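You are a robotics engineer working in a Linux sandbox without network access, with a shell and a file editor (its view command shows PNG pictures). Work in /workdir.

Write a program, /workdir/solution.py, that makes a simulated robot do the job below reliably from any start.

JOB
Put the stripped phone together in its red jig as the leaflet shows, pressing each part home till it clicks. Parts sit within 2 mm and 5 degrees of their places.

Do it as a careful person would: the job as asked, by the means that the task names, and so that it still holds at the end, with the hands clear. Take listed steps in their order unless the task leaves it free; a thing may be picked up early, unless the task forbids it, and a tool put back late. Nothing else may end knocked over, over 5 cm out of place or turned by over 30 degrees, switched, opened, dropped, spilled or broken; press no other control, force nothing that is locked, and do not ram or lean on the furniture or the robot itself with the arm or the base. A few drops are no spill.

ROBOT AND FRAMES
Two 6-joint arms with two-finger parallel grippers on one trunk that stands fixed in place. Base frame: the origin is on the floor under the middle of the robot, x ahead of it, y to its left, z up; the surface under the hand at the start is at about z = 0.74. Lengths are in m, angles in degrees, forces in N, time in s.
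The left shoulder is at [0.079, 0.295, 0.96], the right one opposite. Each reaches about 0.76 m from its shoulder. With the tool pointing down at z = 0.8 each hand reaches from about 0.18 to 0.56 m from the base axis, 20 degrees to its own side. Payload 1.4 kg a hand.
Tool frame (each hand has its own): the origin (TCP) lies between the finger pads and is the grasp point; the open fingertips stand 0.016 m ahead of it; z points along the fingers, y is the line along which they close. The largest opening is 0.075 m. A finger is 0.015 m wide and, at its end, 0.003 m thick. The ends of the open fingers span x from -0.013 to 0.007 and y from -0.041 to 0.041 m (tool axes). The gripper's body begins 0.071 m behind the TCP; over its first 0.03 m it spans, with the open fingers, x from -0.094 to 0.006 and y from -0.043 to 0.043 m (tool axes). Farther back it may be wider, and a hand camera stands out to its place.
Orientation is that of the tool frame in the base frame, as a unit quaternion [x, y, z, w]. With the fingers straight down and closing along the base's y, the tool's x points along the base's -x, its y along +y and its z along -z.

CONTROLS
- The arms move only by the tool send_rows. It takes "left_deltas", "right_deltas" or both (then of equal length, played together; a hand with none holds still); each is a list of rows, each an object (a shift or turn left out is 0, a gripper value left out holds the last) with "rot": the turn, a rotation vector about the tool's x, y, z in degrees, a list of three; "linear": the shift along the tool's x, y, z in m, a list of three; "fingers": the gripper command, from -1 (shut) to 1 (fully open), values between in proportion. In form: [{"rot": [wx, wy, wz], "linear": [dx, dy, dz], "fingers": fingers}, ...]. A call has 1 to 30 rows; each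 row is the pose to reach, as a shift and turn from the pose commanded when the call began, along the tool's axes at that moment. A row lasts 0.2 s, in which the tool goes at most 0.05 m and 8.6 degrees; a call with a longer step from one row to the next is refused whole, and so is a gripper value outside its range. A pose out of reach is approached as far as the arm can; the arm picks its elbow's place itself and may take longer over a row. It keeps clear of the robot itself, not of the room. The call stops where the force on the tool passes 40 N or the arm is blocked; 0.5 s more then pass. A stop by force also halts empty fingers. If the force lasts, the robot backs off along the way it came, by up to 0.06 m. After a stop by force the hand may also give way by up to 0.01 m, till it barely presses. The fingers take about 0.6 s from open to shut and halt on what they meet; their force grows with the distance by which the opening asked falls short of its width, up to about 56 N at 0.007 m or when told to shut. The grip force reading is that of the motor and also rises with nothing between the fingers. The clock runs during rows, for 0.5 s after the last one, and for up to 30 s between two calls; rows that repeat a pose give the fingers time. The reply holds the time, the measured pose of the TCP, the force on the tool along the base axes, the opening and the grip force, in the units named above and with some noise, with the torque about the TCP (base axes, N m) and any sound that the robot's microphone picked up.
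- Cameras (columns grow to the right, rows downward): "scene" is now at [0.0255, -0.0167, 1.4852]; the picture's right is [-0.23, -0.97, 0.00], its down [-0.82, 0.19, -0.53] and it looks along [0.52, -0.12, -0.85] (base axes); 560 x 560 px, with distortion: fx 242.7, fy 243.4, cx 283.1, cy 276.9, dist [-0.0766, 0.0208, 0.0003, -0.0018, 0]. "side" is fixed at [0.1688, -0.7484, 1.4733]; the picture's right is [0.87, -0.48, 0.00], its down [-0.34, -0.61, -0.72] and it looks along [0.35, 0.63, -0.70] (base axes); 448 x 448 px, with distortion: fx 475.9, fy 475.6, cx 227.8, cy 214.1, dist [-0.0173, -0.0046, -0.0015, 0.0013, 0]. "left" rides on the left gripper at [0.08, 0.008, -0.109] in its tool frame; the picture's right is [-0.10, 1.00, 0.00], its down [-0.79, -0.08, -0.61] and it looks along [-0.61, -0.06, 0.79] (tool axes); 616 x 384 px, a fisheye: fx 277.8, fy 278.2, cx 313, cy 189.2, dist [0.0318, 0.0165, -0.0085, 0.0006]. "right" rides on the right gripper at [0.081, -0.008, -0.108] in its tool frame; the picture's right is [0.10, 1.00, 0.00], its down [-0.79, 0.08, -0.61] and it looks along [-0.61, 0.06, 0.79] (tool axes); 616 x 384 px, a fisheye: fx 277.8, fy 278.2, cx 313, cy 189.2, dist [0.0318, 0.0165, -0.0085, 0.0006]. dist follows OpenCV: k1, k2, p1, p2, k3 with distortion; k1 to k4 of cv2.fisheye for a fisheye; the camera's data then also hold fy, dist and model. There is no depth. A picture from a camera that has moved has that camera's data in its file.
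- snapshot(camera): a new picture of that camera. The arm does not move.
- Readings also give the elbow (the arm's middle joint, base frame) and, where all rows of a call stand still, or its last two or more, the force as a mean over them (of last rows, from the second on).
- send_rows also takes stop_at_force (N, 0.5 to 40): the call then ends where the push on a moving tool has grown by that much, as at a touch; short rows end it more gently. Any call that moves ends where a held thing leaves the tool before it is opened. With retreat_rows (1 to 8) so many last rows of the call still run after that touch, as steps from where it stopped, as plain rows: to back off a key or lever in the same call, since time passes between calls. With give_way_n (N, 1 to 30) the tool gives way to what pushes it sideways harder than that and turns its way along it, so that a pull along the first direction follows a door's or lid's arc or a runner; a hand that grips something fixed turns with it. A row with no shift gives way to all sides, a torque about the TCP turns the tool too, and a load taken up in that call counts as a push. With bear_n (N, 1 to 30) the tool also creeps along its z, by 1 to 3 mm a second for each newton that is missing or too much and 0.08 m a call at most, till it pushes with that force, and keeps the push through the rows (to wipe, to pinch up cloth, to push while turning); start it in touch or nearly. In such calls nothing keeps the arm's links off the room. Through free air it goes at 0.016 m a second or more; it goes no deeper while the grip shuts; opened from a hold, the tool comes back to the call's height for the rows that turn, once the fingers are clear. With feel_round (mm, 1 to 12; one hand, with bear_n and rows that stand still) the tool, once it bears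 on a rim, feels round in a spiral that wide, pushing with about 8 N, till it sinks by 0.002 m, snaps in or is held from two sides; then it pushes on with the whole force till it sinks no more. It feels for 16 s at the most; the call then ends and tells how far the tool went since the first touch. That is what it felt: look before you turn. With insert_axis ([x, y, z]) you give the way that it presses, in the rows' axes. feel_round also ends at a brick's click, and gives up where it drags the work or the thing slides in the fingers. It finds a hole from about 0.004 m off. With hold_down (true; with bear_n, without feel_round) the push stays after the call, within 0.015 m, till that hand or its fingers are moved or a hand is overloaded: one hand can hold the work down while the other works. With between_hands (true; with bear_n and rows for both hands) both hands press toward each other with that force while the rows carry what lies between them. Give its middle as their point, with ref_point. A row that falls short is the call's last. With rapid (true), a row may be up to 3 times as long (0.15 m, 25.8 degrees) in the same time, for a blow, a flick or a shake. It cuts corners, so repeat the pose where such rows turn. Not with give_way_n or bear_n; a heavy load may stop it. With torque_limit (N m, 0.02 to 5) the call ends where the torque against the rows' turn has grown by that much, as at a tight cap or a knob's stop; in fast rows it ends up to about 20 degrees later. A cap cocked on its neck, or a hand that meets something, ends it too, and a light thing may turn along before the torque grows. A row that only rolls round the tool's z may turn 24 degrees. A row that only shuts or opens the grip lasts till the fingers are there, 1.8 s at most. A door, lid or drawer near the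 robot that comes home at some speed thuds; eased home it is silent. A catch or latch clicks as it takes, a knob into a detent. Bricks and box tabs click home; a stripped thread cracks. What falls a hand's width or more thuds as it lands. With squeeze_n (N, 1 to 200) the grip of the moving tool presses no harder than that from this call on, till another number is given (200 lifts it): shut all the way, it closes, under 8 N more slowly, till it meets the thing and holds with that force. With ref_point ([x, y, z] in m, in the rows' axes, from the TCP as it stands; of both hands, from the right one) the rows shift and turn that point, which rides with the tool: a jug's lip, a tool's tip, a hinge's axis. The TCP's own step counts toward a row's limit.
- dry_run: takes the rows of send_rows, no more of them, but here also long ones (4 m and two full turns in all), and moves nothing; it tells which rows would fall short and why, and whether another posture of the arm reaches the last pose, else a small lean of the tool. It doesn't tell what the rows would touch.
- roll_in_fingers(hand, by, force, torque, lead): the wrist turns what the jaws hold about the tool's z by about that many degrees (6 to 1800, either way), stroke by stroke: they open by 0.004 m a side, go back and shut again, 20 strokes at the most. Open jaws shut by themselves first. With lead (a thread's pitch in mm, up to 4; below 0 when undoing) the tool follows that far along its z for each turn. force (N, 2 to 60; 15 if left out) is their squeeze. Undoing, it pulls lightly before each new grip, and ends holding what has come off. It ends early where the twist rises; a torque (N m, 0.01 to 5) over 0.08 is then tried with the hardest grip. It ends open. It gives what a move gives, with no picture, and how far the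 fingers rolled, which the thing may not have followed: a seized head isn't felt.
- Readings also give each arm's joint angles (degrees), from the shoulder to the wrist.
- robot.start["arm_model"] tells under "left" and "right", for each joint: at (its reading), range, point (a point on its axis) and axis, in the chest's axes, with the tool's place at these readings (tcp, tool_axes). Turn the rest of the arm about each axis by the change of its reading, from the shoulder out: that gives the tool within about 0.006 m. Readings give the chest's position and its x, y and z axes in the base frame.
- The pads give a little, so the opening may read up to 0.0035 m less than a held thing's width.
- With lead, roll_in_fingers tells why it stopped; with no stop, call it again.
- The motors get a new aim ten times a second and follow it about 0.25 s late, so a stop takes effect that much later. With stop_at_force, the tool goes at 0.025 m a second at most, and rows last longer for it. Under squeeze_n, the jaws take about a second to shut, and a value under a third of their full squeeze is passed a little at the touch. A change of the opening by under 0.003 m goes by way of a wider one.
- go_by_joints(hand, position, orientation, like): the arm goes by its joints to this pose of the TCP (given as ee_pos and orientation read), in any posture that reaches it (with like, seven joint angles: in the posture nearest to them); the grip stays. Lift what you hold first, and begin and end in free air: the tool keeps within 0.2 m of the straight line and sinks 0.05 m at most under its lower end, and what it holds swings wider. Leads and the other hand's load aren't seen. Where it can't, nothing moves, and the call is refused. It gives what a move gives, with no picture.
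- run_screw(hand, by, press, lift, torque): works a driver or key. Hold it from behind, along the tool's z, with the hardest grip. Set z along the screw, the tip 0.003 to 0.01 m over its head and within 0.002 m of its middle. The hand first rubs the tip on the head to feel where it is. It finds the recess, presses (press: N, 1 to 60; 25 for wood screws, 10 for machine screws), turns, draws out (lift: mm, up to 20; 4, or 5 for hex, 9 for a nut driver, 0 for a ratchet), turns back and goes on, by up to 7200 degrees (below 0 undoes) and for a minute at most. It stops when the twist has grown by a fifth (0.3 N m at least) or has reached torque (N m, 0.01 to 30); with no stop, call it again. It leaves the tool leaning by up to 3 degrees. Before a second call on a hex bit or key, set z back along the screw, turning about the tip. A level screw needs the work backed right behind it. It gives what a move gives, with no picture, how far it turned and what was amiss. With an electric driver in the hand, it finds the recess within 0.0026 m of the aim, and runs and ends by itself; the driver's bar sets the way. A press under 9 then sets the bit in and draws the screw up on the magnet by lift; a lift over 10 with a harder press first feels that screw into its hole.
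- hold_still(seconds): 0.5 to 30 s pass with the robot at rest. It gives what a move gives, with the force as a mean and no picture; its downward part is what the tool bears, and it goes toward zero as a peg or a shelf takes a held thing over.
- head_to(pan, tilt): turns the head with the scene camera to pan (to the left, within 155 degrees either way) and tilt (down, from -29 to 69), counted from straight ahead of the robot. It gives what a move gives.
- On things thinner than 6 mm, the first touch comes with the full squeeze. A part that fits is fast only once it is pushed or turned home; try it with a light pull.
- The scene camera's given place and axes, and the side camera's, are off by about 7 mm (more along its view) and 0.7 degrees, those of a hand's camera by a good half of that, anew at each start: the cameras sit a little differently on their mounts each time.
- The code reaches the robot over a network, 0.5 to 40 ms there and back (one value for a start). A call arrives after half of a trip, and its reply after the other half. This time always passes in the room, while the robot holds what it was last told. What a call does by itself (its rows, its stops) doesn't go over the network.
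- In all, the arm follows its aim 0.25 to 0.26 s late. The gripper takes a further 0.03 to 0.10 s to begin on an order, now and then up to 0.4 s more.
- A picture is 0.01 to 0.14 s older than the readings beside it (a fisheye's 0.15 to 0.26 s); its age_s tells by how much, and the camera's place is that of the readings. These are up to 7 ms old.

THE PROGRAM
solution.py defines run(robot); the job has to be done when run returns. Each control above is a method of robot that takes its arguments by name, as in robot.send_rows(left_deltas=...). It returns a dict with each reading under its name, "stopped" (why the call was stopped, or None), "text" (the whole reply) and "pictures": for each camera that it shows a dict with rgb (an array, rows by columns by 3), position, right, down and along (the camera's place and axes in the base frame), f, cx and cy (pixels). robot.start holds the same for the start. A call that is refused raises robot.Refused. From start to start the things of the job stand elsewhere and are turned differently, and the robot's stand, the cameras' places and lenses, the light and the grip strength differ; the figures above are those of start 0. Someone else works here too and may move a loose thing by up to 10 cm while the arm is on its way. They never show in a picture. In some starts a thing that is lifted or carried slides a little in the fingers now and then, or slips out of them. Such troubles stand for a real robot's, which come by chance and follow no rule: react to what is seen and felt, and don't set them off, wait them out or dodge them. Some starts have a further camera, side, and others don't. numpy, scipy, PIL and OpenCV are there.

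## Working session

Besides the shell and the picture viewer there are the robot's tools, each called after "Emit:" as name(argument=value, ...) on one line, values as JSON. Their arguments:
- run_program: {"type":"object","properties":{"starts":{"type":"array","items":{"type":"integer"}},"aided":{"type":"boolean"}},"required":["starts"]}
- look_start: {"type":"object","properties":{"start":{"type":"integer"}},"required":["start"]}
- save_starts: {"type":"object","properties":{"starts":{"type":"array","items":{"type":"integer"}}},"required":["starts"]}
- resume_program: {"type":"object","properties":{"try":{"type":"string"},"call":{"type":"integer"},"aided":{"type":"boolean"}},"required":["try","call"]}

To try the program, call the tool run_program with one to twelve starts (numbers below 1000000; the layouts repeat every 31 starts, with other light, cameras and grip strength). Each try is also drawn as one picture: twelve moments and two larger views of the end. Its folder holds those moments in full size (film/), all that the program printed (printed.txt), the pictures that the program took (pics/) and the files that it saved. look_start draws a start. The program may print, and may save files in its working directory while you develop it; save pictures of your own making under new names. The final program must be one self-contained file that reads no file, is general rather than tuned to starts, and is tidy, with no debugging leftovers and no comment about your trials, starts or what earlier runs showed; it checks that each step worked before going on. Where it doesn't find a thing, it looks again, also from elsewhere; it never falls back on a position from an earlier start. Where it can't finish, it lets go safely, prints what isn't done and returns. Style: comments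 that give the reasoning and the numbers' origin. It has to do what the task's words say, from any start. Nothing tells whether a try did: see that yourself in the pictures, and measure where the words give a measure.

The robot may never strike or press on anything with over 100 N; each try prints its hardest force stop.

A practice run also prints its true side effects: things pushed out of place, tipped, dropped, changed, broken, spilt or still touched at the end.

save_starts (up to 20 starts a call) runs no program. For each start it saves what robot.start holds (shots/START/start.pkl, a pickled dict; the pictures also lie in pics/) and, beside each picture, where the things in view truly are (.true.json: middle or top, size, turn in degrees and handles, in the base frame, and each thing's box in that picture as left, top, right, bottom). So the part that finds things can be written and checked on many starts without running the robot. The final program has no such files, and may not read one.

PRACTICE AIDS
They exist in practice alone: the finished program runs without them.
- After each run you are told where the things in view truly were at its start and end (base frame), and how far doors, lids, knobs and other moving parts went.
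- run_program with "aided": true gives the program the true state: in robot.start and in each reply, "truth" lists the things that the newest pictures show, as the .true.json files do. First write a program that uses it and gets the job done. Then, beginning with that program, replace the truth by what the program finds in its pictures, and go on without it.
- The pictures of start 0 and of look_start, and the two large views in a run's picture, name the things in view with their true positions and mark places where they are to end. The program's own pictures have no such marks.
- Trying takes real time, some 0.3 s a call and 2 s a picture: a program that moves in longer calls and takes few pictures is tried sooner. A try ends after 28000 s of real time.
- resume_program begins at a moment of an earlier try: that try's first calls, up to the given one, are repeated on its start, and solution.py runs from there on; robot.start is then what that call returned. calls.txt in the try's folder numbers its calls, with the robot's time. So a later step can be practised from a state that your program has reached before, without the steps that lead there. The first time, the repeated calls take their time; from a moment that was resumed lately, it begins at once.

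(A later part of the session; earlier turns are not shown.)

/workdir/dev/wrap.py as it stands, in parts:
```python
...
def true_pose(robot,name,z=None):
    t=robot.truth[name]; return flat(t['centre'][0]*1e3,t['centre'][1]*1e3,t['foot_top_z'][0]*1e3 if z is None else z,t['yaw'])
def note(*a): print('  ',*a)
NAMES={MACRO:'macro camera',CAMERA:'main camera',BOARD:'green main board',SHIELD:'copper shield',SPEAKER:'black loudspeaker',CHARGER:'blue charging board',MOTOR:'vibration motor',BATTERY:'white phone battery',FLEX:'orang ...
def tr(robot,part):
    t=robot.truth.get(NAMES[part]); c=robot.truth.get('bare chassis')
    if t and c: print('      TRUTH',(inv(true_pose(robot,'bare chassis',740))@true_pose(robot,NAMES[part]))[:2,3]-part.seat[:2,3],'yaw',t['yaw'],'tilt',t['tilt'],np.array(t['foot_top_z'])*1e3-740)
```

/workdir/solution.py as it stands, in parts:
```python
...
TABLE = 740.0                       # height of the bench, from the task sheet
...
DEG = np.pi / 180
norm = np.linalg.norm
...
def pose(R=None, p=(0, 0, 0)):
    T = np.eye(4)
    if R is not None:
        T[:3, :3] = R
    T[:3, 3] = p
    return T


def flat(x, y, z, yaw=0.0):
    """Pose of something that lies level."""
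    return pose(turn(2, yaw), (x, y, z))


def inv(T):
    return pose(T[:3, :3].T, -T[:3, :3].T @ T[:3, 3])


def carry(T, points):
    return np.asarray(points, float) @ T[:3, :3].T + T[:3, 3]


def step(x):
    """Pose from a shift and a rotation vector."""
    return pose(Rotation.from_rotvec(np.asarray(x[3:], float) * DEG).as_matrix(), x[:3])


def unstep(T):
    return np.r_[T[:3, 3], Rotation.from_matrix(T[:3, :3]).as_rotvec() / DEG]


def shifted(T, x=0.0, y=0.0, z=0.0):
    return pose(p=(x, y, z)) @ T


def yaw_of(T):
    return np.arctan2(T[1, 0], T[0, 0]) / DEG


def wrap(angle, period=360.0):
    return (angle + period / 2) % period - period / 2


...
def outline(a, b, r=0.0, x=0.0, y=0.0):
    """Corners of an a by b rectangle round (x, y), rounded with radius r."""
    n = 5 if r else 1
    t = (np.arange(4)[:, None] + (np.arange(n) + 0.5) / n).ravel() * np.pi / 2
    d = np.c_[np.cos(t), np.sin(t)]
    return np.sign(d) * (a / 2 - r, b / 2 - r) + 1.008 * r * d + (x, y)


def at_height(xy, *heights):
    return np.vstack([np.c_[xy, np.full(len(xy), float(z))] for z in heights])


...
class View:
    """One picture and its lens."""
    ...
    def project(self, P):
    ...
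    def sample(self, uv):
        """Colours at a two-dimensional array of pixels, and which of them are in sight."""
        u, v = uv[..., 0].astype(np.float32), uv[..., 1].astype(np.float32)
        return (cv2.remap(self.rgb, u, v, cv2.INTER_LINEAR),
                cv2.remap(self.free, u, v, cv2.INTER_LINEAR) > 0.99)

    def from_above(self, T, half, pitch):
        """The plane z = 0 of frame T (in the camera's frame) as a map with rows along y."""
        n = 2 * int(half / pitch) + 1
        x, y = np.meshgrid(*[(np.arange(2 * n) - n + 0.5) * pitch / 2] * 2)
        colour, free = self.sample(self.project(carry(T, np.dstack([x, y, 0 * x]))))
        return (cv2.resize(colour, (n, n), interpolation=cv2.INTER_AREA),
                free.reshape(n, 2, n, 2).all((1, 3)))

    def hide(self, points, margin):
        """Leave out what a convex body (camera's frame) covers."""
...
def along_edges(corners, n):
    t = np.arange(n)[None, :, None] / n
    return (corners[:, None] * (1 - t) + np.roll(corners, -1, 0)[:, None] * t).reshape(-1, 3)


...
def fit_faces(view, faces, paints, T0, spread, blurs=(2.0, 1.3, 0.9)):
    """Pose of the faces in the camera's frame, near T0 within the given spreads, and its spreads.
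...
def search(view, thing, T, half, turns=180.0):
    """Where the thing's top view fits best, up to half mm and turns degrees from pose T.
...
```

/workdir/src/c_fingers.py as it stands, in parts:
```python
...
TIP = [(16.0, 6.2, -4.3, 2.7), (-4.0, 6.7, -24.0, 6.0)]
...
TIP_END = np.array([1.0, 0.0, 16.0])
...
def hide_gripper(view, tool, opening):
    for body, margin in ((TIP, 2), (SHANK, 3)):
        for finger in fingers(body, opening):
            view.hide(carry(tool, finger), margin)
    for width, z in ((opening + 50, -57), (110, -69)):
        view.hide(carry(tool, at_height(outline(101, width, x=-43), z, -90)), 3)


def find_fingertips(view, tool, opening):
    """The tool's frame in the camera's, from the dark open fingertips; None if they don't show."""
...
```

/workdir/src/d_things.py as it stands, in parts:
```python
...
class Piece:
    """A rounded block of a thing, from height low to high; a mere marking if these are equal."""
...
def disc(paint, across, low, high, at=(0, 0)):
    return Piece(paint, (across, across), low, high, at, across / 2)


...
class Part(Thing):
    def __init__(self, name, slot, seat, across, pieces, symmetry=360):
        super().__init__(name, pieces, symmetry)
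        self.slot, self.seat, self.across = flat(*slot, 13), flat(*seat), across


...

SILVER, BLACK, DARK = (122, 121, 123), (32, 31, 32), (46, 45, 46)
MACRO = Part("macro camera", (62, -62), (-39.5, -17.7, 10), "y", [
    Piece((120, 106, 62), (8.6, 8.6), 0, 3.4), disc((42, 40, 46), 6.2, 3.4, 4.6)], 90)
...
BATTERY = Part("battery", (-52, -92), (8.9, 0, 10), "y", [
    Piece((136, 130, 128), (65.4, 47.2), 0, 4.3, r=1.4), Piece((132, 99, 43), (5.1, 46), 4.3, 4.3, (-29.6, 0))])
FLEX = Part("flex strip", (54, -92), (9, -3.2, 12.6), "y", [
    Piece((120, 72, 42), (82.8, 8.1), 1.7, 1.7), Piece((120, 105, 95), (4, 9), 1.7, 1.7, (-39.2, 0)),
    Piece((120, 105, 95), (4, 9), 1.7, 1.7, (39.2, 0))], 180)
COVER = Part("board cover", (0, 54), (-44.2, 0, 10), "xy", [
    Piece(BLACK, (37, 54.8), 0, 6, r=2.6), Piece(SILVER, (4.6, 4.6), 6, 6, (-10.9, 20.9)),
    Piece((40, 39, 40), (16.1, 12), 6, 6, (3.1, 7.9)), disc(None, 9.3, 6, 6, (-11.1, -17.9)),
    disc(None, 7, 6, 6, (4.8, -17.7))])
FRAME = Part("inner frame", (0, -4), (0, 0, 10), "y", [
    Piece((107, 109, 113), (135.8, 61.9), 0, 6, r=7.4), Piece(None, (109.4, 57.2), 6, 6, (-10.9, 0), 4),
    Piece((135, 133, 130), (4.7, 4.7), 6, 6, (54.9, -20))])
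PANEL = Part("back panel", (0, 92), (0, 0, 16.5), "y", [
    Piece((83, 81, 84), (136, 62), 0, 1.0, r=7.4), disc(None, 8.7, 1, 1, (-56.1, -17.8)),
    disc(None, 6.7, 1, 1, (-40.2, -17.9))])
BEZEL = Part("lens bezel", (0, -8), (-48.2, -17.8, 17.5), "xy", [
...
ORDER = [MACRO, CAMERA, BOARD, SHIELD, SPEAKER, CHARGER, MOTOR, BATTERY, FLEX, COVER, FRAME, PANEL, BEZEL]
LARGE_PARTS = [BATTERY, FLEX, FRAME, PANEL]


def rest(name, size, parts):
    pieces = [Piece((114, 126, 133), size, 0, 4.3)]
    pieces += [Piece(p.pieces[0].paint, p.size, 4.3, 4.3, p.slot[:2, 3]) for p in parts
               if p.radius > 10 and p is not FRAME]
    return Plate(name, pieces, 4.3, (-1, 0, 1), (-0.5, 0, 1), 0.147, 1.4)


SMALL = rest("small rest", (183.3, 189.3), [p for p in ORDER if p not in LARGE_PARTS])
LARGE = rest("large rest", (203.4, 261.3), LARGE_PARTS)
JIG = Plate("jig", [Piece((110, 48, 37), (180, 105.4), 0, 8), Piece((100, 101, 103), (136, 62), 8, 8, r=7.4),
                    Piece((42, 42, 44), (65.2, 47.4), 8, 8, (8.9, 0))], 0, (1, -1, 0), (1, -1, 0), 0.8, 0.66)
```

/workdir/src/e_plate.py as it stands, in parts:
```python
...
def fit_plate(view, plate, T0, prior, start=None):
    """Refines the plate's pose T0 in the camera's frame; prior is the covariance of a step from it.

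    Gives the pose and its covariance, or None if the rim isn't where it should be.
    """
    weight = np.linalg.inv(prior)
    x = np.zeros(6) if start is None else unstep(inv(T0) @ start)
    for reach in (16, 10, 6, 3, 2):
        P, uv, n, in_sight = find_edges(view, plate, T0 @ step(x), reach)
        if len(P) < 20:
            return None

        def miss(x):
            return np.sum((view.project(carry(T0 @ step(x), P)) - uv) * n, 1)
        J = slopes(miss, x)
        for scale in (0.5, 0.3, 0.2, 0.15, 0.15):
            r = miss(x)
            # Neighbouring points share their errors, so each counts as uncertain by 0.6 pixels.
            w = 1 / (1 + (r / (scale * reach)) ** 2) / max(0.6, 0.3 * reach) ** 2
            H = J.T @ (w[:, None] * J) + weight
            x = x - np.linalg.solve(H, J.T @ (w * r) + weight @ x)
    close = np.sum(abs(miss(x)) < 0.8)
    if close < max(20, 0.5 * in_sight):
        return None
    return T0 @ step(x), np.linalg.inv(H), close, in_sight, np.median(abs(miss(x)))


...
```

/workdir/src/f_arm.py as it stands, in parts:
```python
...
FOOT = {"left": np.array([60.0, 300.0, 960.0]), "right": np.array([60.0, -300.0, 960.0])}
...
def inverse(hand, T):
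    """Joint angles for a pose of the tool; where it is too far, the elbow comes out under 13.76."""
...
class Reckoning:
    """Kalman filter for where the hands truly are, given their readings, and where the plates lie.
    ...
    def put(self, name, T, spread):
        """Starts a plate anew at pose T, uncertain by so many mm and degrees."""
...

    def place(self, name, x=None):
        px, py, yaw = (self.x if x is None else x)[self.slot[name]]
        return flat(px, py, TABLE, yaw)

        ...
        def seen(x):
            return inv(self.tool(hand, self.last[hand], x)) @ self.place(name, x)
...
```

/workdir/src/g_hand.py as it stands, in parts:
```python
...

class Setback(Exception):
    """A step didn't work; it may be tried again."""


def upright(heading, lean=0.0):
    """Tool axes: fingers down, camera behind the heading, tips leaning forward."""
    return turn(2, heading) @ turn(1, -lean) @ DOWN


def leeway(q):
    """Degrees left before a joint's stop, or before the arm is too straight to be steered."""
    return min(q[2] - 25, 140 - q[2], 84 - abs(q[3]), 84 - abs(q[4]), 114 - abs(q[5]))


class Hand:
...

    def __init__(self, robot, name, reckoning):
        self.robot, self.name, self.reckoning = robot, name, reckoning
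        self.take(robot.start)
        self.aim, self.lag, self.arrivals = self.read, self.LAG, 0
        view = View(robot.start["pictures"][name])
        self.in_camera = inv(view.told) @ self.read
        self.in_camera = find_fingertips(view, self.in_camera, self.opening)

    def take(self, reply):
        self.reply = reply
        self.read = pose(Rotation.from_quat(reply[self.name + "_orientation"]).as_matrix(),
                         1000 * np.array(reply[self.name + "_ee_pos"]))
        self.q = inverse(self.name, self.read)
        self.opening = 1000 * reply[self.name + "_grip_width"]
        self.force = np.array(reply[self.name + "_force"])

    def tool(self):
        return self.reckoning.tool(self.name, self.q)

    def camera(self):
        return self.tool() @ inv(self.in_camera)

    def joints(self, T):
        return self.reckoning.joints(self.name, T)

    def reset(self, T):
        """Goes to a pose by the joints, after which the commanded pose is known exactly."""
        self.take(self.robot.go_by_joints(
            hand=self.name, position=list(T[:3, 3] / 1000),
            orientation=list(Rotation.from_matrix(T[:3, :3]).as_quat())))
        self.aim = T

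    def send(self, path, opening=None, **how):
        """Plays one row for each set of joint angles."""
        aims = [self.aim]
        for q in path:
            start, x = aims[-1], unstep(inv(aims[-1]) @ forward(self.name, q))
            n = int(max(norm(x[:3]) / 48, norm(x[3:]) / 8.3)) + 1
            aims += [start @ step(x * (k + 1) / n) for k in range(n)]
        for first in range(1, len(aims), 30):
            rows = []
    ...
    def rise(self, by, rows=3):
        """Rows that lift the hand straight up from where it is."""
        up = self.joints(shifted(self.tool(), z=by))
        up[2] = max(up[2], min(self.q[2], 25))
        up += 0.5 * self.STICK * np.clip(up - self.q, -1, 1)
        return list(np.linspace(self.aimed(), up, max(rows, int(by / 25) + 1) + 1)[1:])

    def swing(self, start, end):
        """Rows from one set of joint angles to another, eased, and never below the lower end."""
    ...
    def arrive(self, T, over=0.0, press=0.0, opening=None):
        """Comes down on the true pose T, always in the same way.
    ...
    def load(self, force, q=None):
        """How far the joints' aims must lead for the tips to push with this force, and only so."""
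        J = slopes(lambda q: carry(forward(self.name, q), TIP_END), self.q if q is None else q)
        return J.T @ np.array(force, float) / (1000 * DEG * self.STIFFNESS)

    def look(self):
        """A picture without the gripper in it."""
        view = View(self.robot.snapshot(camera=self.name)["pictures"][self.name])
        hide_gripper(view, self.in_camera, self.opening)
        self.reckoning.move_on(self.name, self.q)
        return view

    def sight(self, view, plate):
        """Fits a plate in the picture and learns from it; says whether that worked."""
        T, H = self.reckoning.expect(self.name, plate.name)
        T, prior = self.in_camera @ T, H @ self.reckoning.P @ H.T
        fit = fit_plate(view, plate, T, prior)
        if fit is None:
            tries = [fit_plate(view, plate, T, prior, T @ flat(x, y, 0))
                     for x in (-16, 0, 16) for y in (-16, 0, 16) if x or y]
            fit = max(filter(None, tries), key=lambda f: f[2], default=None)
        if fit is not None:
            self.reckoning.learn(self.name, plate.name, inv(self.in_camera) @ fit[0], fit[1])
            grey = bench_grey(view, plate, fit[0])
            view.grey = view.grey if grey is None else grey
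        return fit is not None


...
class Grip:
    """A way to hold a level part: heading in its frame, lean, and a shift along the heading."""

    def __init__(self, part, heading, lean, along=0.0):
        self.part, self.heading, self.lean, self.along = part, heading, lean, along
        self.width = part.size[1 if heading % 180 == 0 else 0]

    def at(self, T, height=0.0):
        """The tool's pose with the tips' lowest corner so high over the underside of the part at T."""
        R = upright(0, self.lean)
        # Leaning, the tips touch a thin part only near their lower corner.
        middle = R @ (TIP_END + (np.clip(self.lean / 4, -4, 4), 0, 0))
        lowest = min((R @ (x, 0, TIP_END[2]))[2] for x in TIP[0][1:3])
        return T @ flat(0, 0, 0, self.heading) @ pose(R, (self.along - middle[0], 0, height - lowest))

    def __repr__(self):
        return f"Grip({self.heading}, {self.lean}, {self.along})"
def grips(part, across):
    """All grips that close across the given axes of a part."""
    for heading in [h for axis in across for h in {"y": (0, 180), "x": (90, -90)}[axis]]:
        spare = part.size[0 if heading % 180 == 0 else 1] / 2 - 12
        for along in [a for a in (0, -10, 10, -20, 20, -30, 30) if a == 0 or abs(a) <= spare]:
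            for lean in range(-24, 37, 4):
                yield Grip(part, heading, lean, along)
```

View /tmp/a.png

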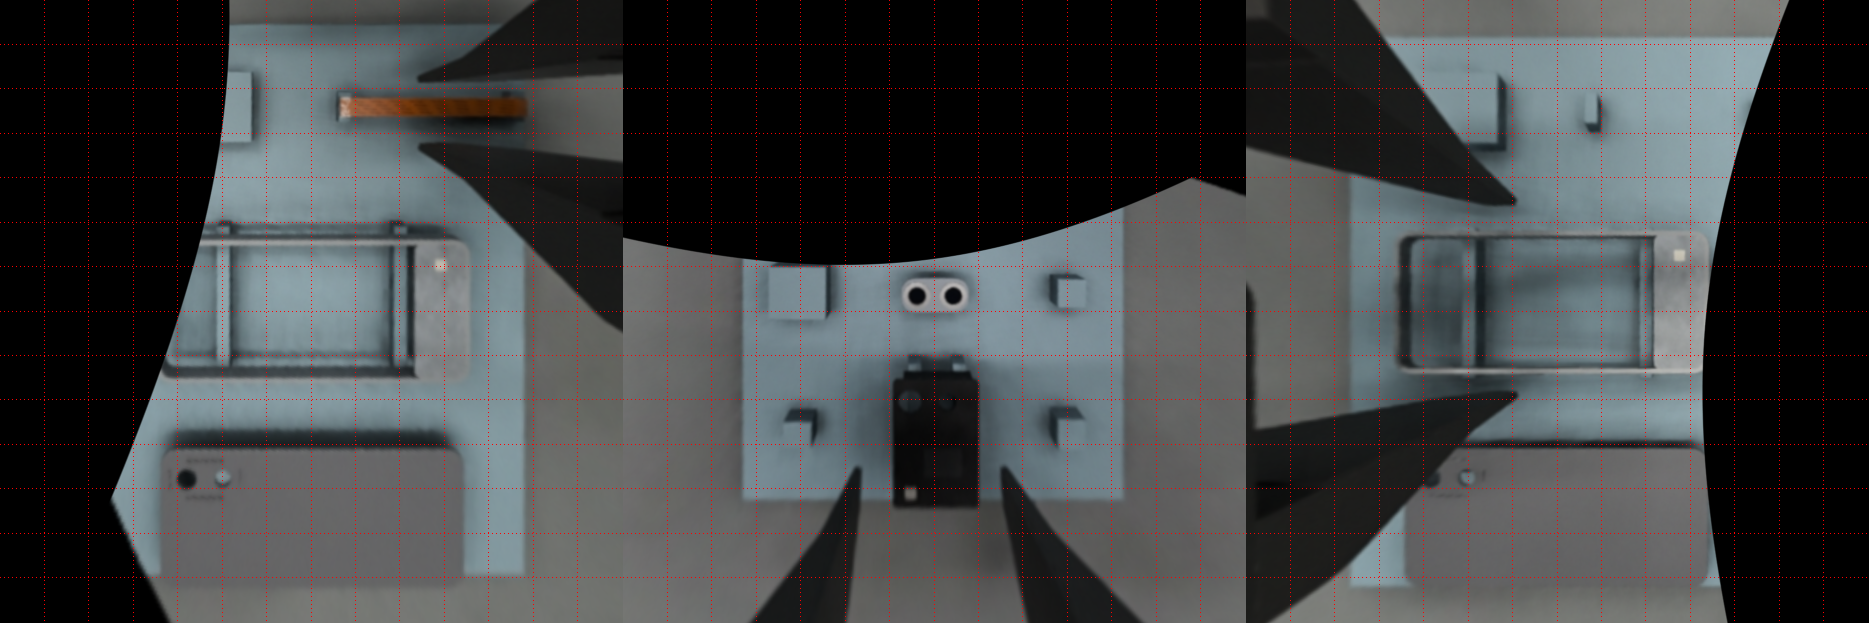

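```bash
cd /workdir; python3 - <<'E'
import re
def sub(f,a,b):
    s=open(f).read(); assert s.count(a)==1,(f,a,s.count(a)); open(f,'w').write(s.replace(a,b))
sub('src/c_fingers.py',"((opening + 50, -57), (110, -69))","((opening + 50, -62), (110, -69))")
sub('src/d_things.py','''    def __init__(self, name, slot, seat, across, pieces, symmetry=360):
        super().__init__(name, pieces, symmetry)
        self.slot, self.seat, self.across = flat(*slot, 13), flat(*seat), across
''','''    def __init__(self, name, slot, seat, across, pieces, symmetry=360, tips=-1.5, proud=2.0, push=(0, 0)):
        super().__init__(name, pieces, symmetry)
        self.slot, self.seat, self.across = flat(*slot, POSTS), flat(*seat), across
        self.tips, self.proud, self.push = tips, proud, flat(*push, 0)
''')
sub('src/d_things.py','SILVER, BLACK, DARK =','POSTS, CHASSIS = 13.0, 12.0\nSILVER, BLACK, DARK =')
sub('src/d_things.py',"(5.1, 46), 4.3, 4.3, (-29.6, 0))])","(5.1, 46), 4.3, 4.3, (-29.6, 0))],\n    tips=1.0)")
sub('src/d_things.py',"1.7, 1.7, (39.2, 0))], 180)","1.7, 1.7, (39.2, 0))], 180, tips=0.0, proud=0.5)")
sub('src/d_things.py',"disc(None, 7, 6, 6, (4.8, -17.7))])","disc(None, 7, 6, 6, (4.8, -17.7))], tips=2.5)")
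sub('src/d_things.py','(-44.2, 0, 10), "xy"','(-44.2, 0, 10), "y"')
sub('src/d_things.py',"(4.7, 4.7), 6, 6, (54.9, -20))])","(4.7, 4.7), 6, 6, (54.9, -20))], tips=2.5, push=(53, 0))")
sub('src/d_things.py',"disc(None, 6.7, 1, 1, (-40.2, -17.9))])","disc(None, 6.7, 1, 1, (-40.2, -17.9))], tips=-1.2)")
sub('src/d_things.py','(-39.5, -17.7, 10), "y"','(-39.5, -17.7, 10), "xy"')
sub('src/d_things.py','LARGE_PARTS = [BATTERY, FLEX, FRAME, PANEL]\n','LARGE_PARTS = [BATTERY, FLEX, FRAME, PANEL]\nHANDLE = Part("battery post", (-52, -92), (0, 0, 0), "xy", [Piece(None, (50, 32), -8.7, 0)], tips=-5.0)\n')
sub('src/f_arm.py','''    def place(self, name, x=None):''','''    def loosen(self, name):
        """Allows for a loose plate having been nudged since it was last seen."""
        self.P[self.slot[name], self.slot[name]] += np.square([8.0, 8.0, 2.0])

    def place(self, name, x=None):''')
sub('src/e_plate.py',"return T0 @ step(x), np.linalg.inv(H), close, in_sight, np.median(abs(miss(x)))","return T0 @ step(x), np.linalg.inv(H), close")
s=open('src/g_hand.py').read()
a=s.index('    def __init__(self, robot, name, reckoning):'); b=s.index('    def tool(self):')
s=s[:a]+'''    def __init__(self, robot, name, reckoning):
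        self.robot, self.name, self.reckoning = robot, name, reckoning
        self.clicks, self.held, self.grey = 0, None, np.full(3, 140.0)
        self.take(robot.start)
        self.aim, self.lag, self.arrivals = self.read, self.LAG, 0
        view = View(robot.start["pictures"][name])
        self.in_camera, self.calibrated = inv(view.told) @ self.read, False
        self.calibrate(view)

    def calibrate(self, view):
        found = find_fingertips(view, self.in_camera, self.opening)
        if found is not None:
            self.in_camera, self.calibrated = found, True

    def listen(self, reply):
        """A part that goes home snaps; one that comes out again pops."""
        heard = reply.get("heard") or ""
        self.clicks += heard.count("snap") - heard.count("pop")

    def take(self, reply):
        self.listen(reply)
        self.reply = reply
        self.read = pose(Rotation.from_quat(reply[self.name + "_orientation"]).as_matrix(),
                         1000 * np.array(reply[self.name + "_ee_pos"]))
        self.q = inverse(self.name, self.read)
        self.opening = 1000 * reply[self.name + "_grip_width"]
        self.force = np.array(reply[self.name + "_force"])

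    def tip(self):
        return carry(self.tool(), TIP_END)

'''+s[b:]
open('src/g_hand.py','w').write(s)
sub('src/g_hand.py','''            orientation=list(Rotation.from_matrix(T[:3, :3]).as_quat())))
        self.aim = T
''','''            orientation=list(Rotation.from_matrix(T[:3, :3]).as_quat())))
        self.aim = T
        if self.reply["stopped"]:
            self.aim = self.read
            raise Setback(f"the {self.name} arm stopped on its way")

    def start_afresh(self):
        """Rises clear of the work from wherever a stop has left the hand."""
        self.send(self.rise(max(TABLE + 55 - self.tip()[2], 10)))
        self.reset(self.aim)
''')
sub('src/g_hand.py','''        view = View(self.robot.snapshot(camera=self.name)["pictures"][self.name])
        hide_gripper''','''        reply = self.robot.snapshot(camera=self.name)
        self.listen(reply)
        self.picture = reply["pictures"][self.name]
        view = View(self.picture)
        view.grey = self.grey
        if not self.calibrated and self.opening > 60:
            self.calibrate(view)
        hide_gripper''')
sub('src/g_hand.py',"            view.grey = view.grey if grey is None else grey\n","            view.grey = self.grey = self.grey if grey is None else grey\n")
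sub('src/g_hand.py','''class Setback(Exception):
    """A step didn't work; it may be tried again."""
''','''class Setback(Exception):
    """A step didn't work; it may be tried again."""


class Lost(Setback):
    """A part isn't where it was thought to be."""
''')
sub('src/g_hand.py','''    def __init__(self, part, heading, lean, along=0.0):
        self.part, self.heading, self.lean, self.along = part, heading, lean, along
        self.width = part.size[1 if heading % 180 == 0 else 0]

    def at(self, T, height=0.0):
        """The tool's pose with the tips' lowest corner so high over the underside of the part at T."""
        R = upright(0, self.lean)
        # Leaning, the tips touch a thin part only near their lower corner.
        middle = R @ (TIP_END + (np.clip(self.lean / 4, -4, 4), 0, 0))
        lowest = min((R @ (x, 0, TIP_END[2]))[2] for x in TIP[0][1:3])
        return T @ flat(0, 0, 0, self.heading) @ pose(R, (self.along - middle[0], 0, height - lowest))
''','''    def __init__(self, part, heading, lean, along=0.0):
        self.part, self.heading, self.lean, self.along = part, heading, lean, along
        self.width = part.size[1 if heading % 180 == 0 else 0]
        R = upright(0, lean)
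        # Leaning, the tips touch a thin part only near their lower corner.
        middle = R @ (TIP_END + (np.clip(lean / 4, -4, 4), 0, 0))
        lowest = min((R @ (x, 0, TIP_END[2]))[2] for x in TIP[0][1:3])
        self.tool = flat(0, 0, 0, heading) @ pose(R, (along - middle[0], 0, -lowest))

    def at(self, T, height=0.0):
        """The tool's pose with the tips' lowest corner so high over the underside of the part at T."""
        return shifted(T @ self.tool, z=height)
''')
E
cat > src/h_job.py <<'E'
# ---------------------------------------------------------------- the job

ASIDE = {"left": pose(upright(45), (215, 480, 950)), "right": pose(upright(-45), (215, -480, 950))}
WAITING = {"left": pose(upright(0), (340, 270, 835)), "right": pose(upright(0), (340, -270, 835))}
CARRY = 36.0
SQUEEZE = 20.0


def level(T, z):
    return flat(T[0, 3], T[1, 3], z, yaw_of(T))


def offset(P, S):
    """How far P lies from S along the axes of S, and how far it is turned."""
    return unstep(inv(S) @ P)[[0, 1, 5]]


def gap(plate, T, points):
    """How far the nearest of the points lies outside the plate at T; below 0 if inside."""
    return (abs(carry(inv(T), points)[..., :2]) - plate.size / 2).max(-1).min()


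def rim(thing, T):
    return carry(T, along_edges(at_height(outline(*thing.size), 0), 12))


def rest_of(part):
    return LARGE if part in LARGE_PARTS or part is HANDLE else SMALL


class Job:
    def __init__(self, robot):
        self.robot, self.reckoning = robot, Reckoning()
        self.left, self.right = self.hands = [Hand(robot, name, self.reckoning) for name in FOOT]
        self.lies = {}          # where the parts lie that have left their posts
        self.fitted = []
        self.borrowed = None    # where the large rest stood before it was pulled nearer

    # ------------------------------------------------------------ what is where

    def place(self, plate):
        return self.reckoning.place(plate.name)

    def seat(self, part):
        return self.place(JIG) @ part.seat

    def where(self, part):
        return self.lies.get(part, self.place(rest_of(part)) @ part.slot)

    def clicks(self):
        return self.left.clicks + self.right.clicks

    def settled(self, part, T):
        """The pose in which the part comes to lie if it is let go at T."""
        under = carry(T, at_height(outline(*(0.6 * part.size)), 0))
        heights = [0.0] + [p.top for p in (JIG, SMALL, LARGE) if gap(p, self.place(p), under) < 0]
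        if gap(PANEL, self.place(JIG), under) < 0:
            heights.append(CHASSIS)
        heights += [p.seat[2, 3] + p.top for p in self.fitted
                    if p is not FRAME and gap(p, self.seat(p), T[:3, 3]) < 0]
        if norm(offset(T, self.seat(part))[:2]) < 5:
            heights = [part.seat[2, 3] + part.proud]
        for other in ORDER:
            if gap(other, self.place(rest_of(other)) @ other.slot, T[:3, 3]) < -0.12 * other.size.min():
                heights.append(POSTS)
        return level(T, TABLE + max(heights))

    def overview(self, plates):
        """Finds plates with the head camera, with the arms out of its way."""
        for hand in self.hands:
            hand.reset(ASIDE[hand.name])
        for pan in (None, 0, -25, 25):
            if pan is not None:
                self.robot.head_to(pan=pan, tilt=55)
            view = View(self.robot.snapshot(camera="scene")["pictures"]["scene"])
            bench = inv(view.told) @ flat(500, -150, TABLE)
            colour, free = view.from_above(bench, 170, 5)
            view.grey = np.median(colour[free], 0)
            for plate in list(plates):
                if plate.name in self.reckoning.slot:
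                    left = [p for p in ORDER if rest_of(p) is plate and p not in self.lies]
                    T, score = search(view, rest(plate.name, plate.size, left),
                                      inv(view.told) @ self.place(plate), 220, 40)
                else:
                    T, score = search(view, plate, bench, 450)
                note("overview", plate.name, (view.told @ T)[:2, 3], yaw_of(view.told @ T), score)
                if score > 0.4:
                    self.reckoning.put(plate.name, view.told @ T, (12, 2))
                    plates = [p for p in plates if p is not plate]
            if not plates:
                return
        raise Setback(f"the {plates[0].name} isn't to be seen")

    def survey(self):
        """Finds the plates, and lets each arm learn its errors from them."""
        self.overview([JIG, SMALL, LARGE])
        for hand, plate in ((self.left, SMALL), (self.right, LARGE), (self.right, JIG)):
            self.use(hand)
            hand.arrive(self.over(hand, self.place(plate)[:3, 3], 110), 110)
            view = hand.look()
            # From afar, a plate's ends are hard to tell apart.
            T = inv(hand.camera()) @ self.place(plate)
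            scores = [search(view, plate, T @ flat(0, 0, 0, yaw), 45, 10)[1] for yaw in (0, 90, 180, 270)]
            note("turns", plate.name, np.array(scores))
            if np.argmax(scores):
                self.reckoning.put(plate.name, self.place(plate) @ flat(0, 0, 0, 90 * np.argmax(scores)), (12, 2))
            hand.sight(view, plate)
            hand.arrive(self.over(hand, self.place(plate)[:3, 3], 60), 60)
            if plate not in self.look(hand).plates:
                raise Setback(f"the {plate.name} isn't where it seemed")
            if plate is not LARGE:
                # Between the jig and the small rest, both arms see both.
                hand.arrive(self.over(hand, (self.place(JIG) + self.place(SMALL))[:3, 3] / 2, 90), 60)
                self.look(hand)

    def over(self, hand, point, height):
        """A pose from which the hand's camera sees a point well: as far out as the arm allows."""
        out = point[:2] - FOOT[hand.name][:2]
        heading = np.arctan2(out[1], out[0]) / DEG
        far = np.clip(norm(out) + 30, 280, 440)
        R = upright(heading, np.clip((norm(out) - far) / 8, 0, 20))
        tip = np.r_[FOOT[hand.name][:2] + out / norm(out) * far, TABLE + height]
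        return pose(R, tip - R @ TIP_END)

    def look(self, hand):
        """A picture from the hand; the plates in it tell where the hand truly is."""
        view, tip = hand.look(), hand.tip()
        near = sorted((JIG, SMALL, LARGE), key=lambda p: gap(p, self.place(p), tip))
        view.plates = [p for p in near if gap(p, self.place(p), tip) < 70 + tip[2] - TABLE and hand.sight(view, p)]
        note("look", self.robot.n, hand.name, [p.name for p in view.plates], "innov", hand.tip() - tip)
        return view

    def locate(self, hand, view, part, half):
        """Finds the part near where it is thought to lie."""
        camera, P = hand.camera(), self.where(part)
        T, score = search(view, part, inv(camera) @ P, half, 10 + half / 2)
        note("locate", part.name, round(score, 2), offset(camera @ T, P))
        if score < 0.3:
            raise Lost(f"the {part.name} isn't there")
        # The height that it is taken to lie at shifts it along the line of sight.
        top, z = carry(camera @ T, (0, 0, part.top)), self.settled(part, camera @ T)[2, 3]
        slide = (top - camera[:3, 3]) * (z - P[2, 3]) / (top[2] - camera[2, 3])
        T, _ = fit_faces(view, part.faces, part.paints, inv(camera) @ shifted(camera @ T, *slide),
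                         [2, 2, 0.1, 0.2, 0.2, 4])
        self.lies[part] = level(camera @ T, z)
        note("   fit", offset(self.lies[part], P), z - TABLE, tr(self.robot, part, self))
        return self.lies[part]

    def hunt(self, part):
        """Looks for a part that has slipped, or been moved with or without its rest."""
        plate, P = rest_of(part), self.where(part)
        if gap(plate, self.place(plate), P[:3, 3]) < 0:
            before = self.place(plate)
            self.overview([plate])
            if abs(offset(self.place(plate), before)).max() > 15:
                self.lies.pop(part, None)
                return
            self.reckoning.put(plate.name, before, (8, 2))
        best, most = None, 0.38
        for x, y in ((0, 0), (-90, 0), (80, 0), (0, 140), (0, -140), (-90, 140), (-90, -140)):
            spot = shifted(P, x, y)[:3, 3]
            hand = min(self.hands, key=lambda hand: norm(FOOT[hand.name] - spot))
            self.use(hand)
            hand.arrive(self.over(hand, spot, 70), 60, opening=75)
            view, camera = self.look(hand), hand.camera()
            for other in ORDER:
                if other is not part and (other not in self.fitted or other.radius < 15):
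                    view.hide(carry(inv(camera) @ self.where(other), np.vstack(other.faces)), 1)
            T, score = search(view, part, inv(camera) @ flat(*spot[:2], TABLE + 6, yaw_of(P)), 130)
            note("hunt", (camera @ T)[:2, 3], yaw_of(camera @ T), score)
            if score > most:
                best, most = camera @ T, score
            if most > 0.55:
                break
        if best is not None:
            self.lies[part] = self.settled(part, best)

    # ------------------------------------------------------------ handling

    def use(self, hand):
        """Sends the other hand out of this one's way."""
        for other in self.hands:
            if other is not hand:
                self.park(other)

    def park(self, hand):
        if norm((WAITING[hand.name] - hand.tool())[:3, 3]) > 30 and hand.tip()[2] < TABLE + 160:
            path = hand.rise(max(TABLE + 60 - hand.tip()[2], 1))
            hand.send(path + hand.swing(path[-1], hand.joints(WAITING[hand.name])))

    def choose(self, hand, part, across, poses, fit=lambda grip: True):
        """The most upright grip that the arm can take with the part at each of these poses."""
        def worth(grip):
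            room = min(leeway(inverse(hand.name, grip.at(T, h))) for T in poses for h in (0, 25))
            return min(room, 14) - 0.2 * abs(grip.lean) - 0.1 * abs(grip.along) if room > 0 else -np.inf
        ranked = sorted(((worth(grip), grip) for grip in grips(part, across)), key=lambda pair: -pair[0])
        return next((grip for value, grip in ranked if value > -np.inf and fit(grip)), None)

    def sees_end(self, grip, height=4.0):
        """Whether one of the jig's ends is in sight with the part held over its seat."""
        view, hand = View(self.right.picture), self.right
        jig = hand.in_camera @ inv(grip.at(grip.part.seat, height))
        hide_gripper(view, hand.in_camera, grip.width)
        view.hide(carry(jig @ shifted(grip.part.seat, z=height), np.vstack(grip.part.faces)), 1)
        points = [[(side * x, y, JIG.top) for side in (-1, 1) for y in range(-48, 49, 3)] for x in (86, 97)]
        return view.sample(view.project(carry(jig, points)))[1].all(0).sum() >= 8

    def seating_grip(self, part, *poses):
        return self.choose(self.right, part, part.across, [self.seat(part), *poses], self.sees_end)

    def pick(self, hand, grip):
        """Takes the part from where it lies; says False if it lies too differently for this grip."""
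        part, before = grip.part, self.where(grip.part)
        in_phone = gap(PANEL, self.place(JIG), before[:3, 3]) < 0
        self.use(hand)
        hand.arrive(grip.at(before, 16), CARRY, opening=min(75, grip.width + (9 if in_phone else 16)))
        if gap(rest_of(part), self.place(rest_of(part)), before[:3, 3]) < 0:
            self.reckoning.loosen(rest_of(part).name)
        P = self.locate(hand, self.look(hand), part, 8 if in_phone else 25)
        if abs(offset(P, before)).max() > 12 or leeway(inverse(hand.name, grip.at(P))) < -4:
            return False
        # On a post the tips go by sight; elsewhere they go down till they touch what the part lies on.
        tips, touch = (part.tips, 0.0) if self.on_post(part) else (0.0, 2.0)
        T = grip.at(P, tips)
        for k in range(8):
            hand.arrive(T, press=touch)
            miss = unstep(inv(T) @ hand.tool())
            note("pick miss", miss, hand.force)
            if norm(miss[:2]) < 1.6 + 0.1 * k and abs(miss[2]) < 0.8 + 0.1 * k + touch:
                break
        hand.grip(0, 7, press=touch, squeeze_n=SQUEEZE)
        note("closed", hand.opening, hand.reply[hand.name + "_grasp_force"], unstep(inv(T) @ hand.tool()))
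        if not -3 < hand.opening - grip.width < 1.5:
            hand.grip(grip.width + 9, 3)
            raise Setback(f"the fingers missed the {part.name}")
        # The jaws have centred the part and turned it square to themselves.
        x, _, z = (flat(0, 0, 0, -grip.heading) @ inv(P) @ hand.tool() @ inv(grip.tool))[:3, 3]
        hand.held = grip, inv(Grip(part, grip.heading, grip.lean, grip.along + x).at(np.eye(4), 0 if touch else z))
        return True

    def on_post(self, part):
        P = self.where(part)
        return abs(P[2, 3] - TABLE - POSTS) < 0.1 and gap(JIG, self.place(JIG), P[:3, 3]) > 0

    def check_hold(self, hand):
        grip, _ = hand.held
        if abs(hand.opening - grip.width) > 3.5:
            raise Setback(f"the {grip.part.name} slipped")

    def let_go(self, hand, room, press=0.0):
        grip, held = hand.held
        self.lies[grip.part], hand.held = self.settled(grip.part, hand.tool() @ held), None
        hand.grip(min(75, grip.width + room), 2, press=press)

    def set_down(self, hand):
        """Lays the held part on the bare bench, where and how the right hand can best take it."""
        grip, held = hand.held
        second = self.seating_grip(grip.part)

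        def worth(T):
            clear = min(gap(p, self.place(p), T[:3, 3]) for p in (JIG, SMALL, LARGE)) - grip.part.radius
            room = min(leeway(inverse(hand.name, T @ inv(held))), leeway(inverse("right", second.at(T))))
            return (min(clear, 45) + 2 * min(room, 20) - 0.05 * abs(wrap(yaw_of(T) + second.heading))
                    - 0.03 * norm(T[:3, 3] - self.place(JIG)[:3, 3]))
        spot = max((flat(x, y, TABLE, yaw) for x in (310, 340, 370) for y in range(-200, 101, 25)
                    for yaw in range(-180, 180, 15)), key=worth)
        note("spot", spot[:2, 3], yaw_of(spot), worth(spot), second)
        low = min(0.0, carry(inv(held), TIP_END)[2])
        hand.arrive(shifted(spot, z=-low) @ inv(held), CARRY, press=2)
        self.check_hold(hand)
        self.let_go(hand, 14, press=1)

    def lay_in(self):
        """Brings the part in the right hand over its seat, and lets it go just above."""
        hand = self.right
        grip, held = hand.held
        part = grip.part
        height = 2.5 - min(0.0, carry(inv(held), TIP_END)[2])
        hand.arrive(shifted(self.seat(part), z=height + 2) @ inv(held), CARRY)
        for look in range(5):
            self.check_hold(hand)
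            view = self.look(hand)
            if JIG not in view.plates:
                raise Setback("the jig isn't in sight")
            T, score = search(view, part, hand.in_camera @ held, 8, 6)
            note("held search", score, unstep(inv(hand.in_camera @ held) @ T))
            T, spread = fit_faces(view, part.faces, part.paints, T if score > 0.35 else hand.in_camera @ held,
                                  [2, 2, 0.3, 1, 1, 2], (3, 2, 1.3, 0.9))
            note("in hand", unstep(inv(hand.in_camera @ held) @ T), spread, hand.opening)
            held = inv(hand.in_camera) @ T
            hand.held = grip, held

            def near(within):
                miss = unstep(inv(self.seat(part)) @ hand.tool() @ held)
                note("   miss", miss, hand.force, tr(self.robot, part, self) if within == 0.8 + 0.1 * look else "")
                return abs(miss[:2]).max() < within and abs(miss[5]) < 2 and miss[2] < height + 1.5
            if near(0.8 + 0.1 * look):
                break
            # Friction allows no small corrections, so the hand comes down afresh till it is near enough.
            for k in range(12):
                hand.arrive(shifted(self.seat(part), z=height) @ inv(held))
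                if near(0.5 + 0.05 * k) or self.clicks() > len(self.fitted):
                    break
            if self.clicks() > len(self.fitted):
                break
        self.let_go(hand, 7)
        note("opened", unstep(inv(self.seat(part)) @ hand.tool() @ held))
        hand.arrive(shifted(self.seat(part), z=height + 10) @ inv(held), opening=min(75, grip.width + 12))
        return grip

    def press(self, part, grip):
        """Presses on the part with the shut fingertips, harder and harder, till something clicks."""
        hand, before = self.right, self.clicks()
        T = grip.at(self.where(part) @ part.push, part.top if part.radius > 10 else part.height)
        hand.arrive(shifted(T, z=8), opening=0)
        if part.push[0, 3]:
            self.look(hand)
        hand.arrive(T, press=2)
        note("touch", unstep(inv(T) @ hand.tool()), hand.force)
        for last, force in ((2, 4), (4, 6), (6, 9), (9, 13)):
            if self.clicks() > before:
                break
            hand.send([hand.q + hand.lag + hand.load((0, 0, -f)) for f in np.linspace(last, force, 3)[1:]])
            note("press", force, unstep(inv(T) @ hand.tool()), hand.force)
        hand.send(hand.rise(15, 2))

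    def pull(self, plate, target):
        """Slides the large rest over the bench by the post that the battery has left free."""
        hand = self.right
        grip = self.choose(hand, HANDLE, "xy", [T @ HANDLE.slot for T in (self.place(plate), target)])
        if grip is None:
            raise Setback(f"the {plate.name} is out of reach")
        self.use(hand)
        hand.arrive(grip.at(self.where(HANDLE), 16), CARRY, opening=grip.width + 20)
        self.reckoning.loosen(plate.name)
        if plate not in self.look(hand).plates:
            self.overview([plate])
            return
        start = self.place(plate)
        hand.arrive(grip.at(self.where(HANDLE), HANDLE.tips))
        hand.grip(0, 7, squeeze_n=40)
        note("handle", grip, hand.opening)
        if abs(hand.opening - grip.width) < 4:
            hold, way = inv(start) @ hand.tool(), unstep(inv(start) @ target)
            path = [hand.joints(start @ step(t * way) @ hold) for t in np.linspace(0, 1, int(norm(way) / 5) + 3)]
            lead = hand.STICK * np.clip(np.gradient(path, axis=0) / 0.15, -1, 1)
            try:
                hand.send(list(path + 0.6 * lead + hand.load((0, 0, -2))) + path[-1:])
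            finally:
                self.reckoning.put(plate.name, hand.tool() @ inv(hold), (8, 3))
            note("pulled", offset(self.place(plate), target), hand.force, hand.opening)
        hand.grip(grip.width + 16, 3)
        hand.arrive(grip.at(self.where(HANDLE), 40))
        self.look(hand)
        note("rest at", offset(self.place(plate), target))

    def bring_nearer(self, part):
        """Pulls the large rest just so far that all that is left on it is within reach."""
        start = self.place(LARGE)
        if rest_of(part) is not LARGE or part is BATTERY or not self.on_post(part):
            raise Lost(f"the {part.name} is out of reach")

        def will_do(T):
            swept = np.vstack([rim(LARGE, start @ step(t * unstep(inv(start) @ T))) for t in (0.25, 0.5, 1)])
            clear = min(15, gap(JIG, self.place(JIG), rim(LARGE, start)))
            return (norm((T @ PANEL.slot)[:2, 3] - FOOT["right"][:2]) < 505
                    and gap(JIG, self.place(JIG), swept) >= clear
                    and gap(LARGE, T, rim(JIG, self.place(JIG))) > 0)
        moves = sorted(((x, y, yaw) for x in range(0, -241, -10) for y in range(-60, 61, 20)
                        for yaw in (0, -10, 10, -20, 20)), key=lambda m: norm(m))
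        for x, y, yaw in moves:
            T = shifted(start, x, y) @ flat(0, 0, 0, yaw)
            if will_do(T) and self.seating_grip(part, T @ part.slot):
                note("pull by", x, y, yaw)
                self.borrowed = start if self.borrowed is None else self.borrowed
                self.lies.pop(part, None)
                return self.pull(LARGE, T)
        raise Setback(f"the {part.name} is out of reach")

    # ------------------------------------------------------------ the steps

    def take_to_seat(self, part):
        """Brings the part one stage nearer to its seat; gives the grip once it has been laid in."""
        P = self.where(part)
        grip = self.seating_grip(part, P)
        note("stage", part.name, P[:3, 3], yaw_of(P), grip)
        # The small parts are taken flush with the tips, as only the bench allows.
        if grip and (part in LARGE_PARTS or not self.on_post(part)):
            return self.lay_in() if self.pick(self.right, grip) else None
        if part not in (FRAME, PANEL) or not self.on_post(part):
            for hand in sorted(self.hands, key=lambda hand: norm(FOOT[hand.name] - P[:3, 3])):
                grip = self.choose(hand, part, "y" if part.size[0] > 70 else "xy", [P])
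                note("relay", hand.name, grip)
                if grip:
                    return self.set_down(hand) if self.pick(hand, grip) else None
        return self.bring_nearer(part)

    def press_home(self, part, grip):
        """Presses the laid-in part till it has clicked and stays; says whether it does."""
        grip = Grip(part, grip.heading, grip.lean)
        for tries in range(3):
            view = self.look(self.right)
            if self.clicks() > len(self.fitted):
                self.lies[part] = self.seat(part)
                note("HOME", tr(self.robot, part, self))
                return True
            miss = offset(self.locate(self.right, view, part, 6), self.seat(part))
            note("lies", miss)
            if tries == 2 or abs(miss[:2]).max() > 1.6 or abs(miss[2]) > 4:
                return False
            self.press(part, grip)
            self.right.arrive(grip.at(self.seat(part), part.height + 10), opening=min(75, grip.width + 12))

    def recover(self):
        """After a stop: whatever is still held is laid down, and the hands go clear."""
        for hand in self.hands:
            if hand.held and abs(hand.opening - hand.held[0].width) > 3.5:
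                self.let_go(hand, 10)
            if hand.aim is hand.read:
                hand.start_afresh()
            if hand.held:
                self.set_down(hand)

    def fit(self, part):
        lost = False
        for _ in range(14):
            try:
                self.recover()
                if lost:
                    lost = self.hunt(part)
                grip = self.take_to_seat(part)
                if grip and self.press_home(part, grip):
                    self.fitted.append(part)
                    return True
            except (Setback, self.robot.Refused) as trouble:
                print(f"Trying again: {trouble}")
                lost = isinstance(trouble, Lost)
        return False

    def put_rest_back(self):
        for _ in range(4):
            if self.borrowed is None or abs(offset(self.place(LARGE), self.borrowed)).max() < 12:
                return True
            try:
                self.recover()
                self.pull(LARGE, self.borrowed)
            except (Setback, self.robot.Refused) as trouble:
                print(f"Trying again: {trouble}")
        return False
E
python3 - <<'E'
s=open('/workdir/dev/wrap.py').read()
a=s.index('def tr(')
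s=s[:a]+'''def tr(robot,part,job):
    t=robot.truth.get(NAMES[part]); c=robot.truth.get('bare chassis')
    if not t: return ''
    P=true_pose(robot,NAMES[part]); z=np.array(t['foot_top_z'])*1e3-740
    if c and norm((P-true_pose(robot,'bare chassis'))[:2,3])<100:
        return 'TRUTH %s tilt %s z %s'%(offset(P,true_pose(robot,'bare chassis',740)@part.seat),t['tilt'],z)
    return 'TRUTH abs %s yaw %s tilt %s z %s'%(P[:2,3],t['yaw'],t['tilt'],z)
'''
open('/workdir/dev/wrap.py','w').write(s)
E
cat > dev/e7.py <<'E'
def main(robot):
    job=Job(robot)
    job.survey()
    for part in ORDER:
        print('=====',part.name,robot.n,robot.last['clock']); robot.tag=part.name
        if not job.fit(part):
            print('FAILED',part.name); break
    print('rest back',job.put_rest_back())
    for h in job.hands: job.park(h)
E
cat > dev/mk.sh <<'E'
cd /workdir; cat src/*.py dev/wrap.py dev/$1.py > solution.py; python3 -c "compile(open('solution.py').read(),'s','exec')"
E
sh dev/mk.sh e7
```

```text
(no output)
```

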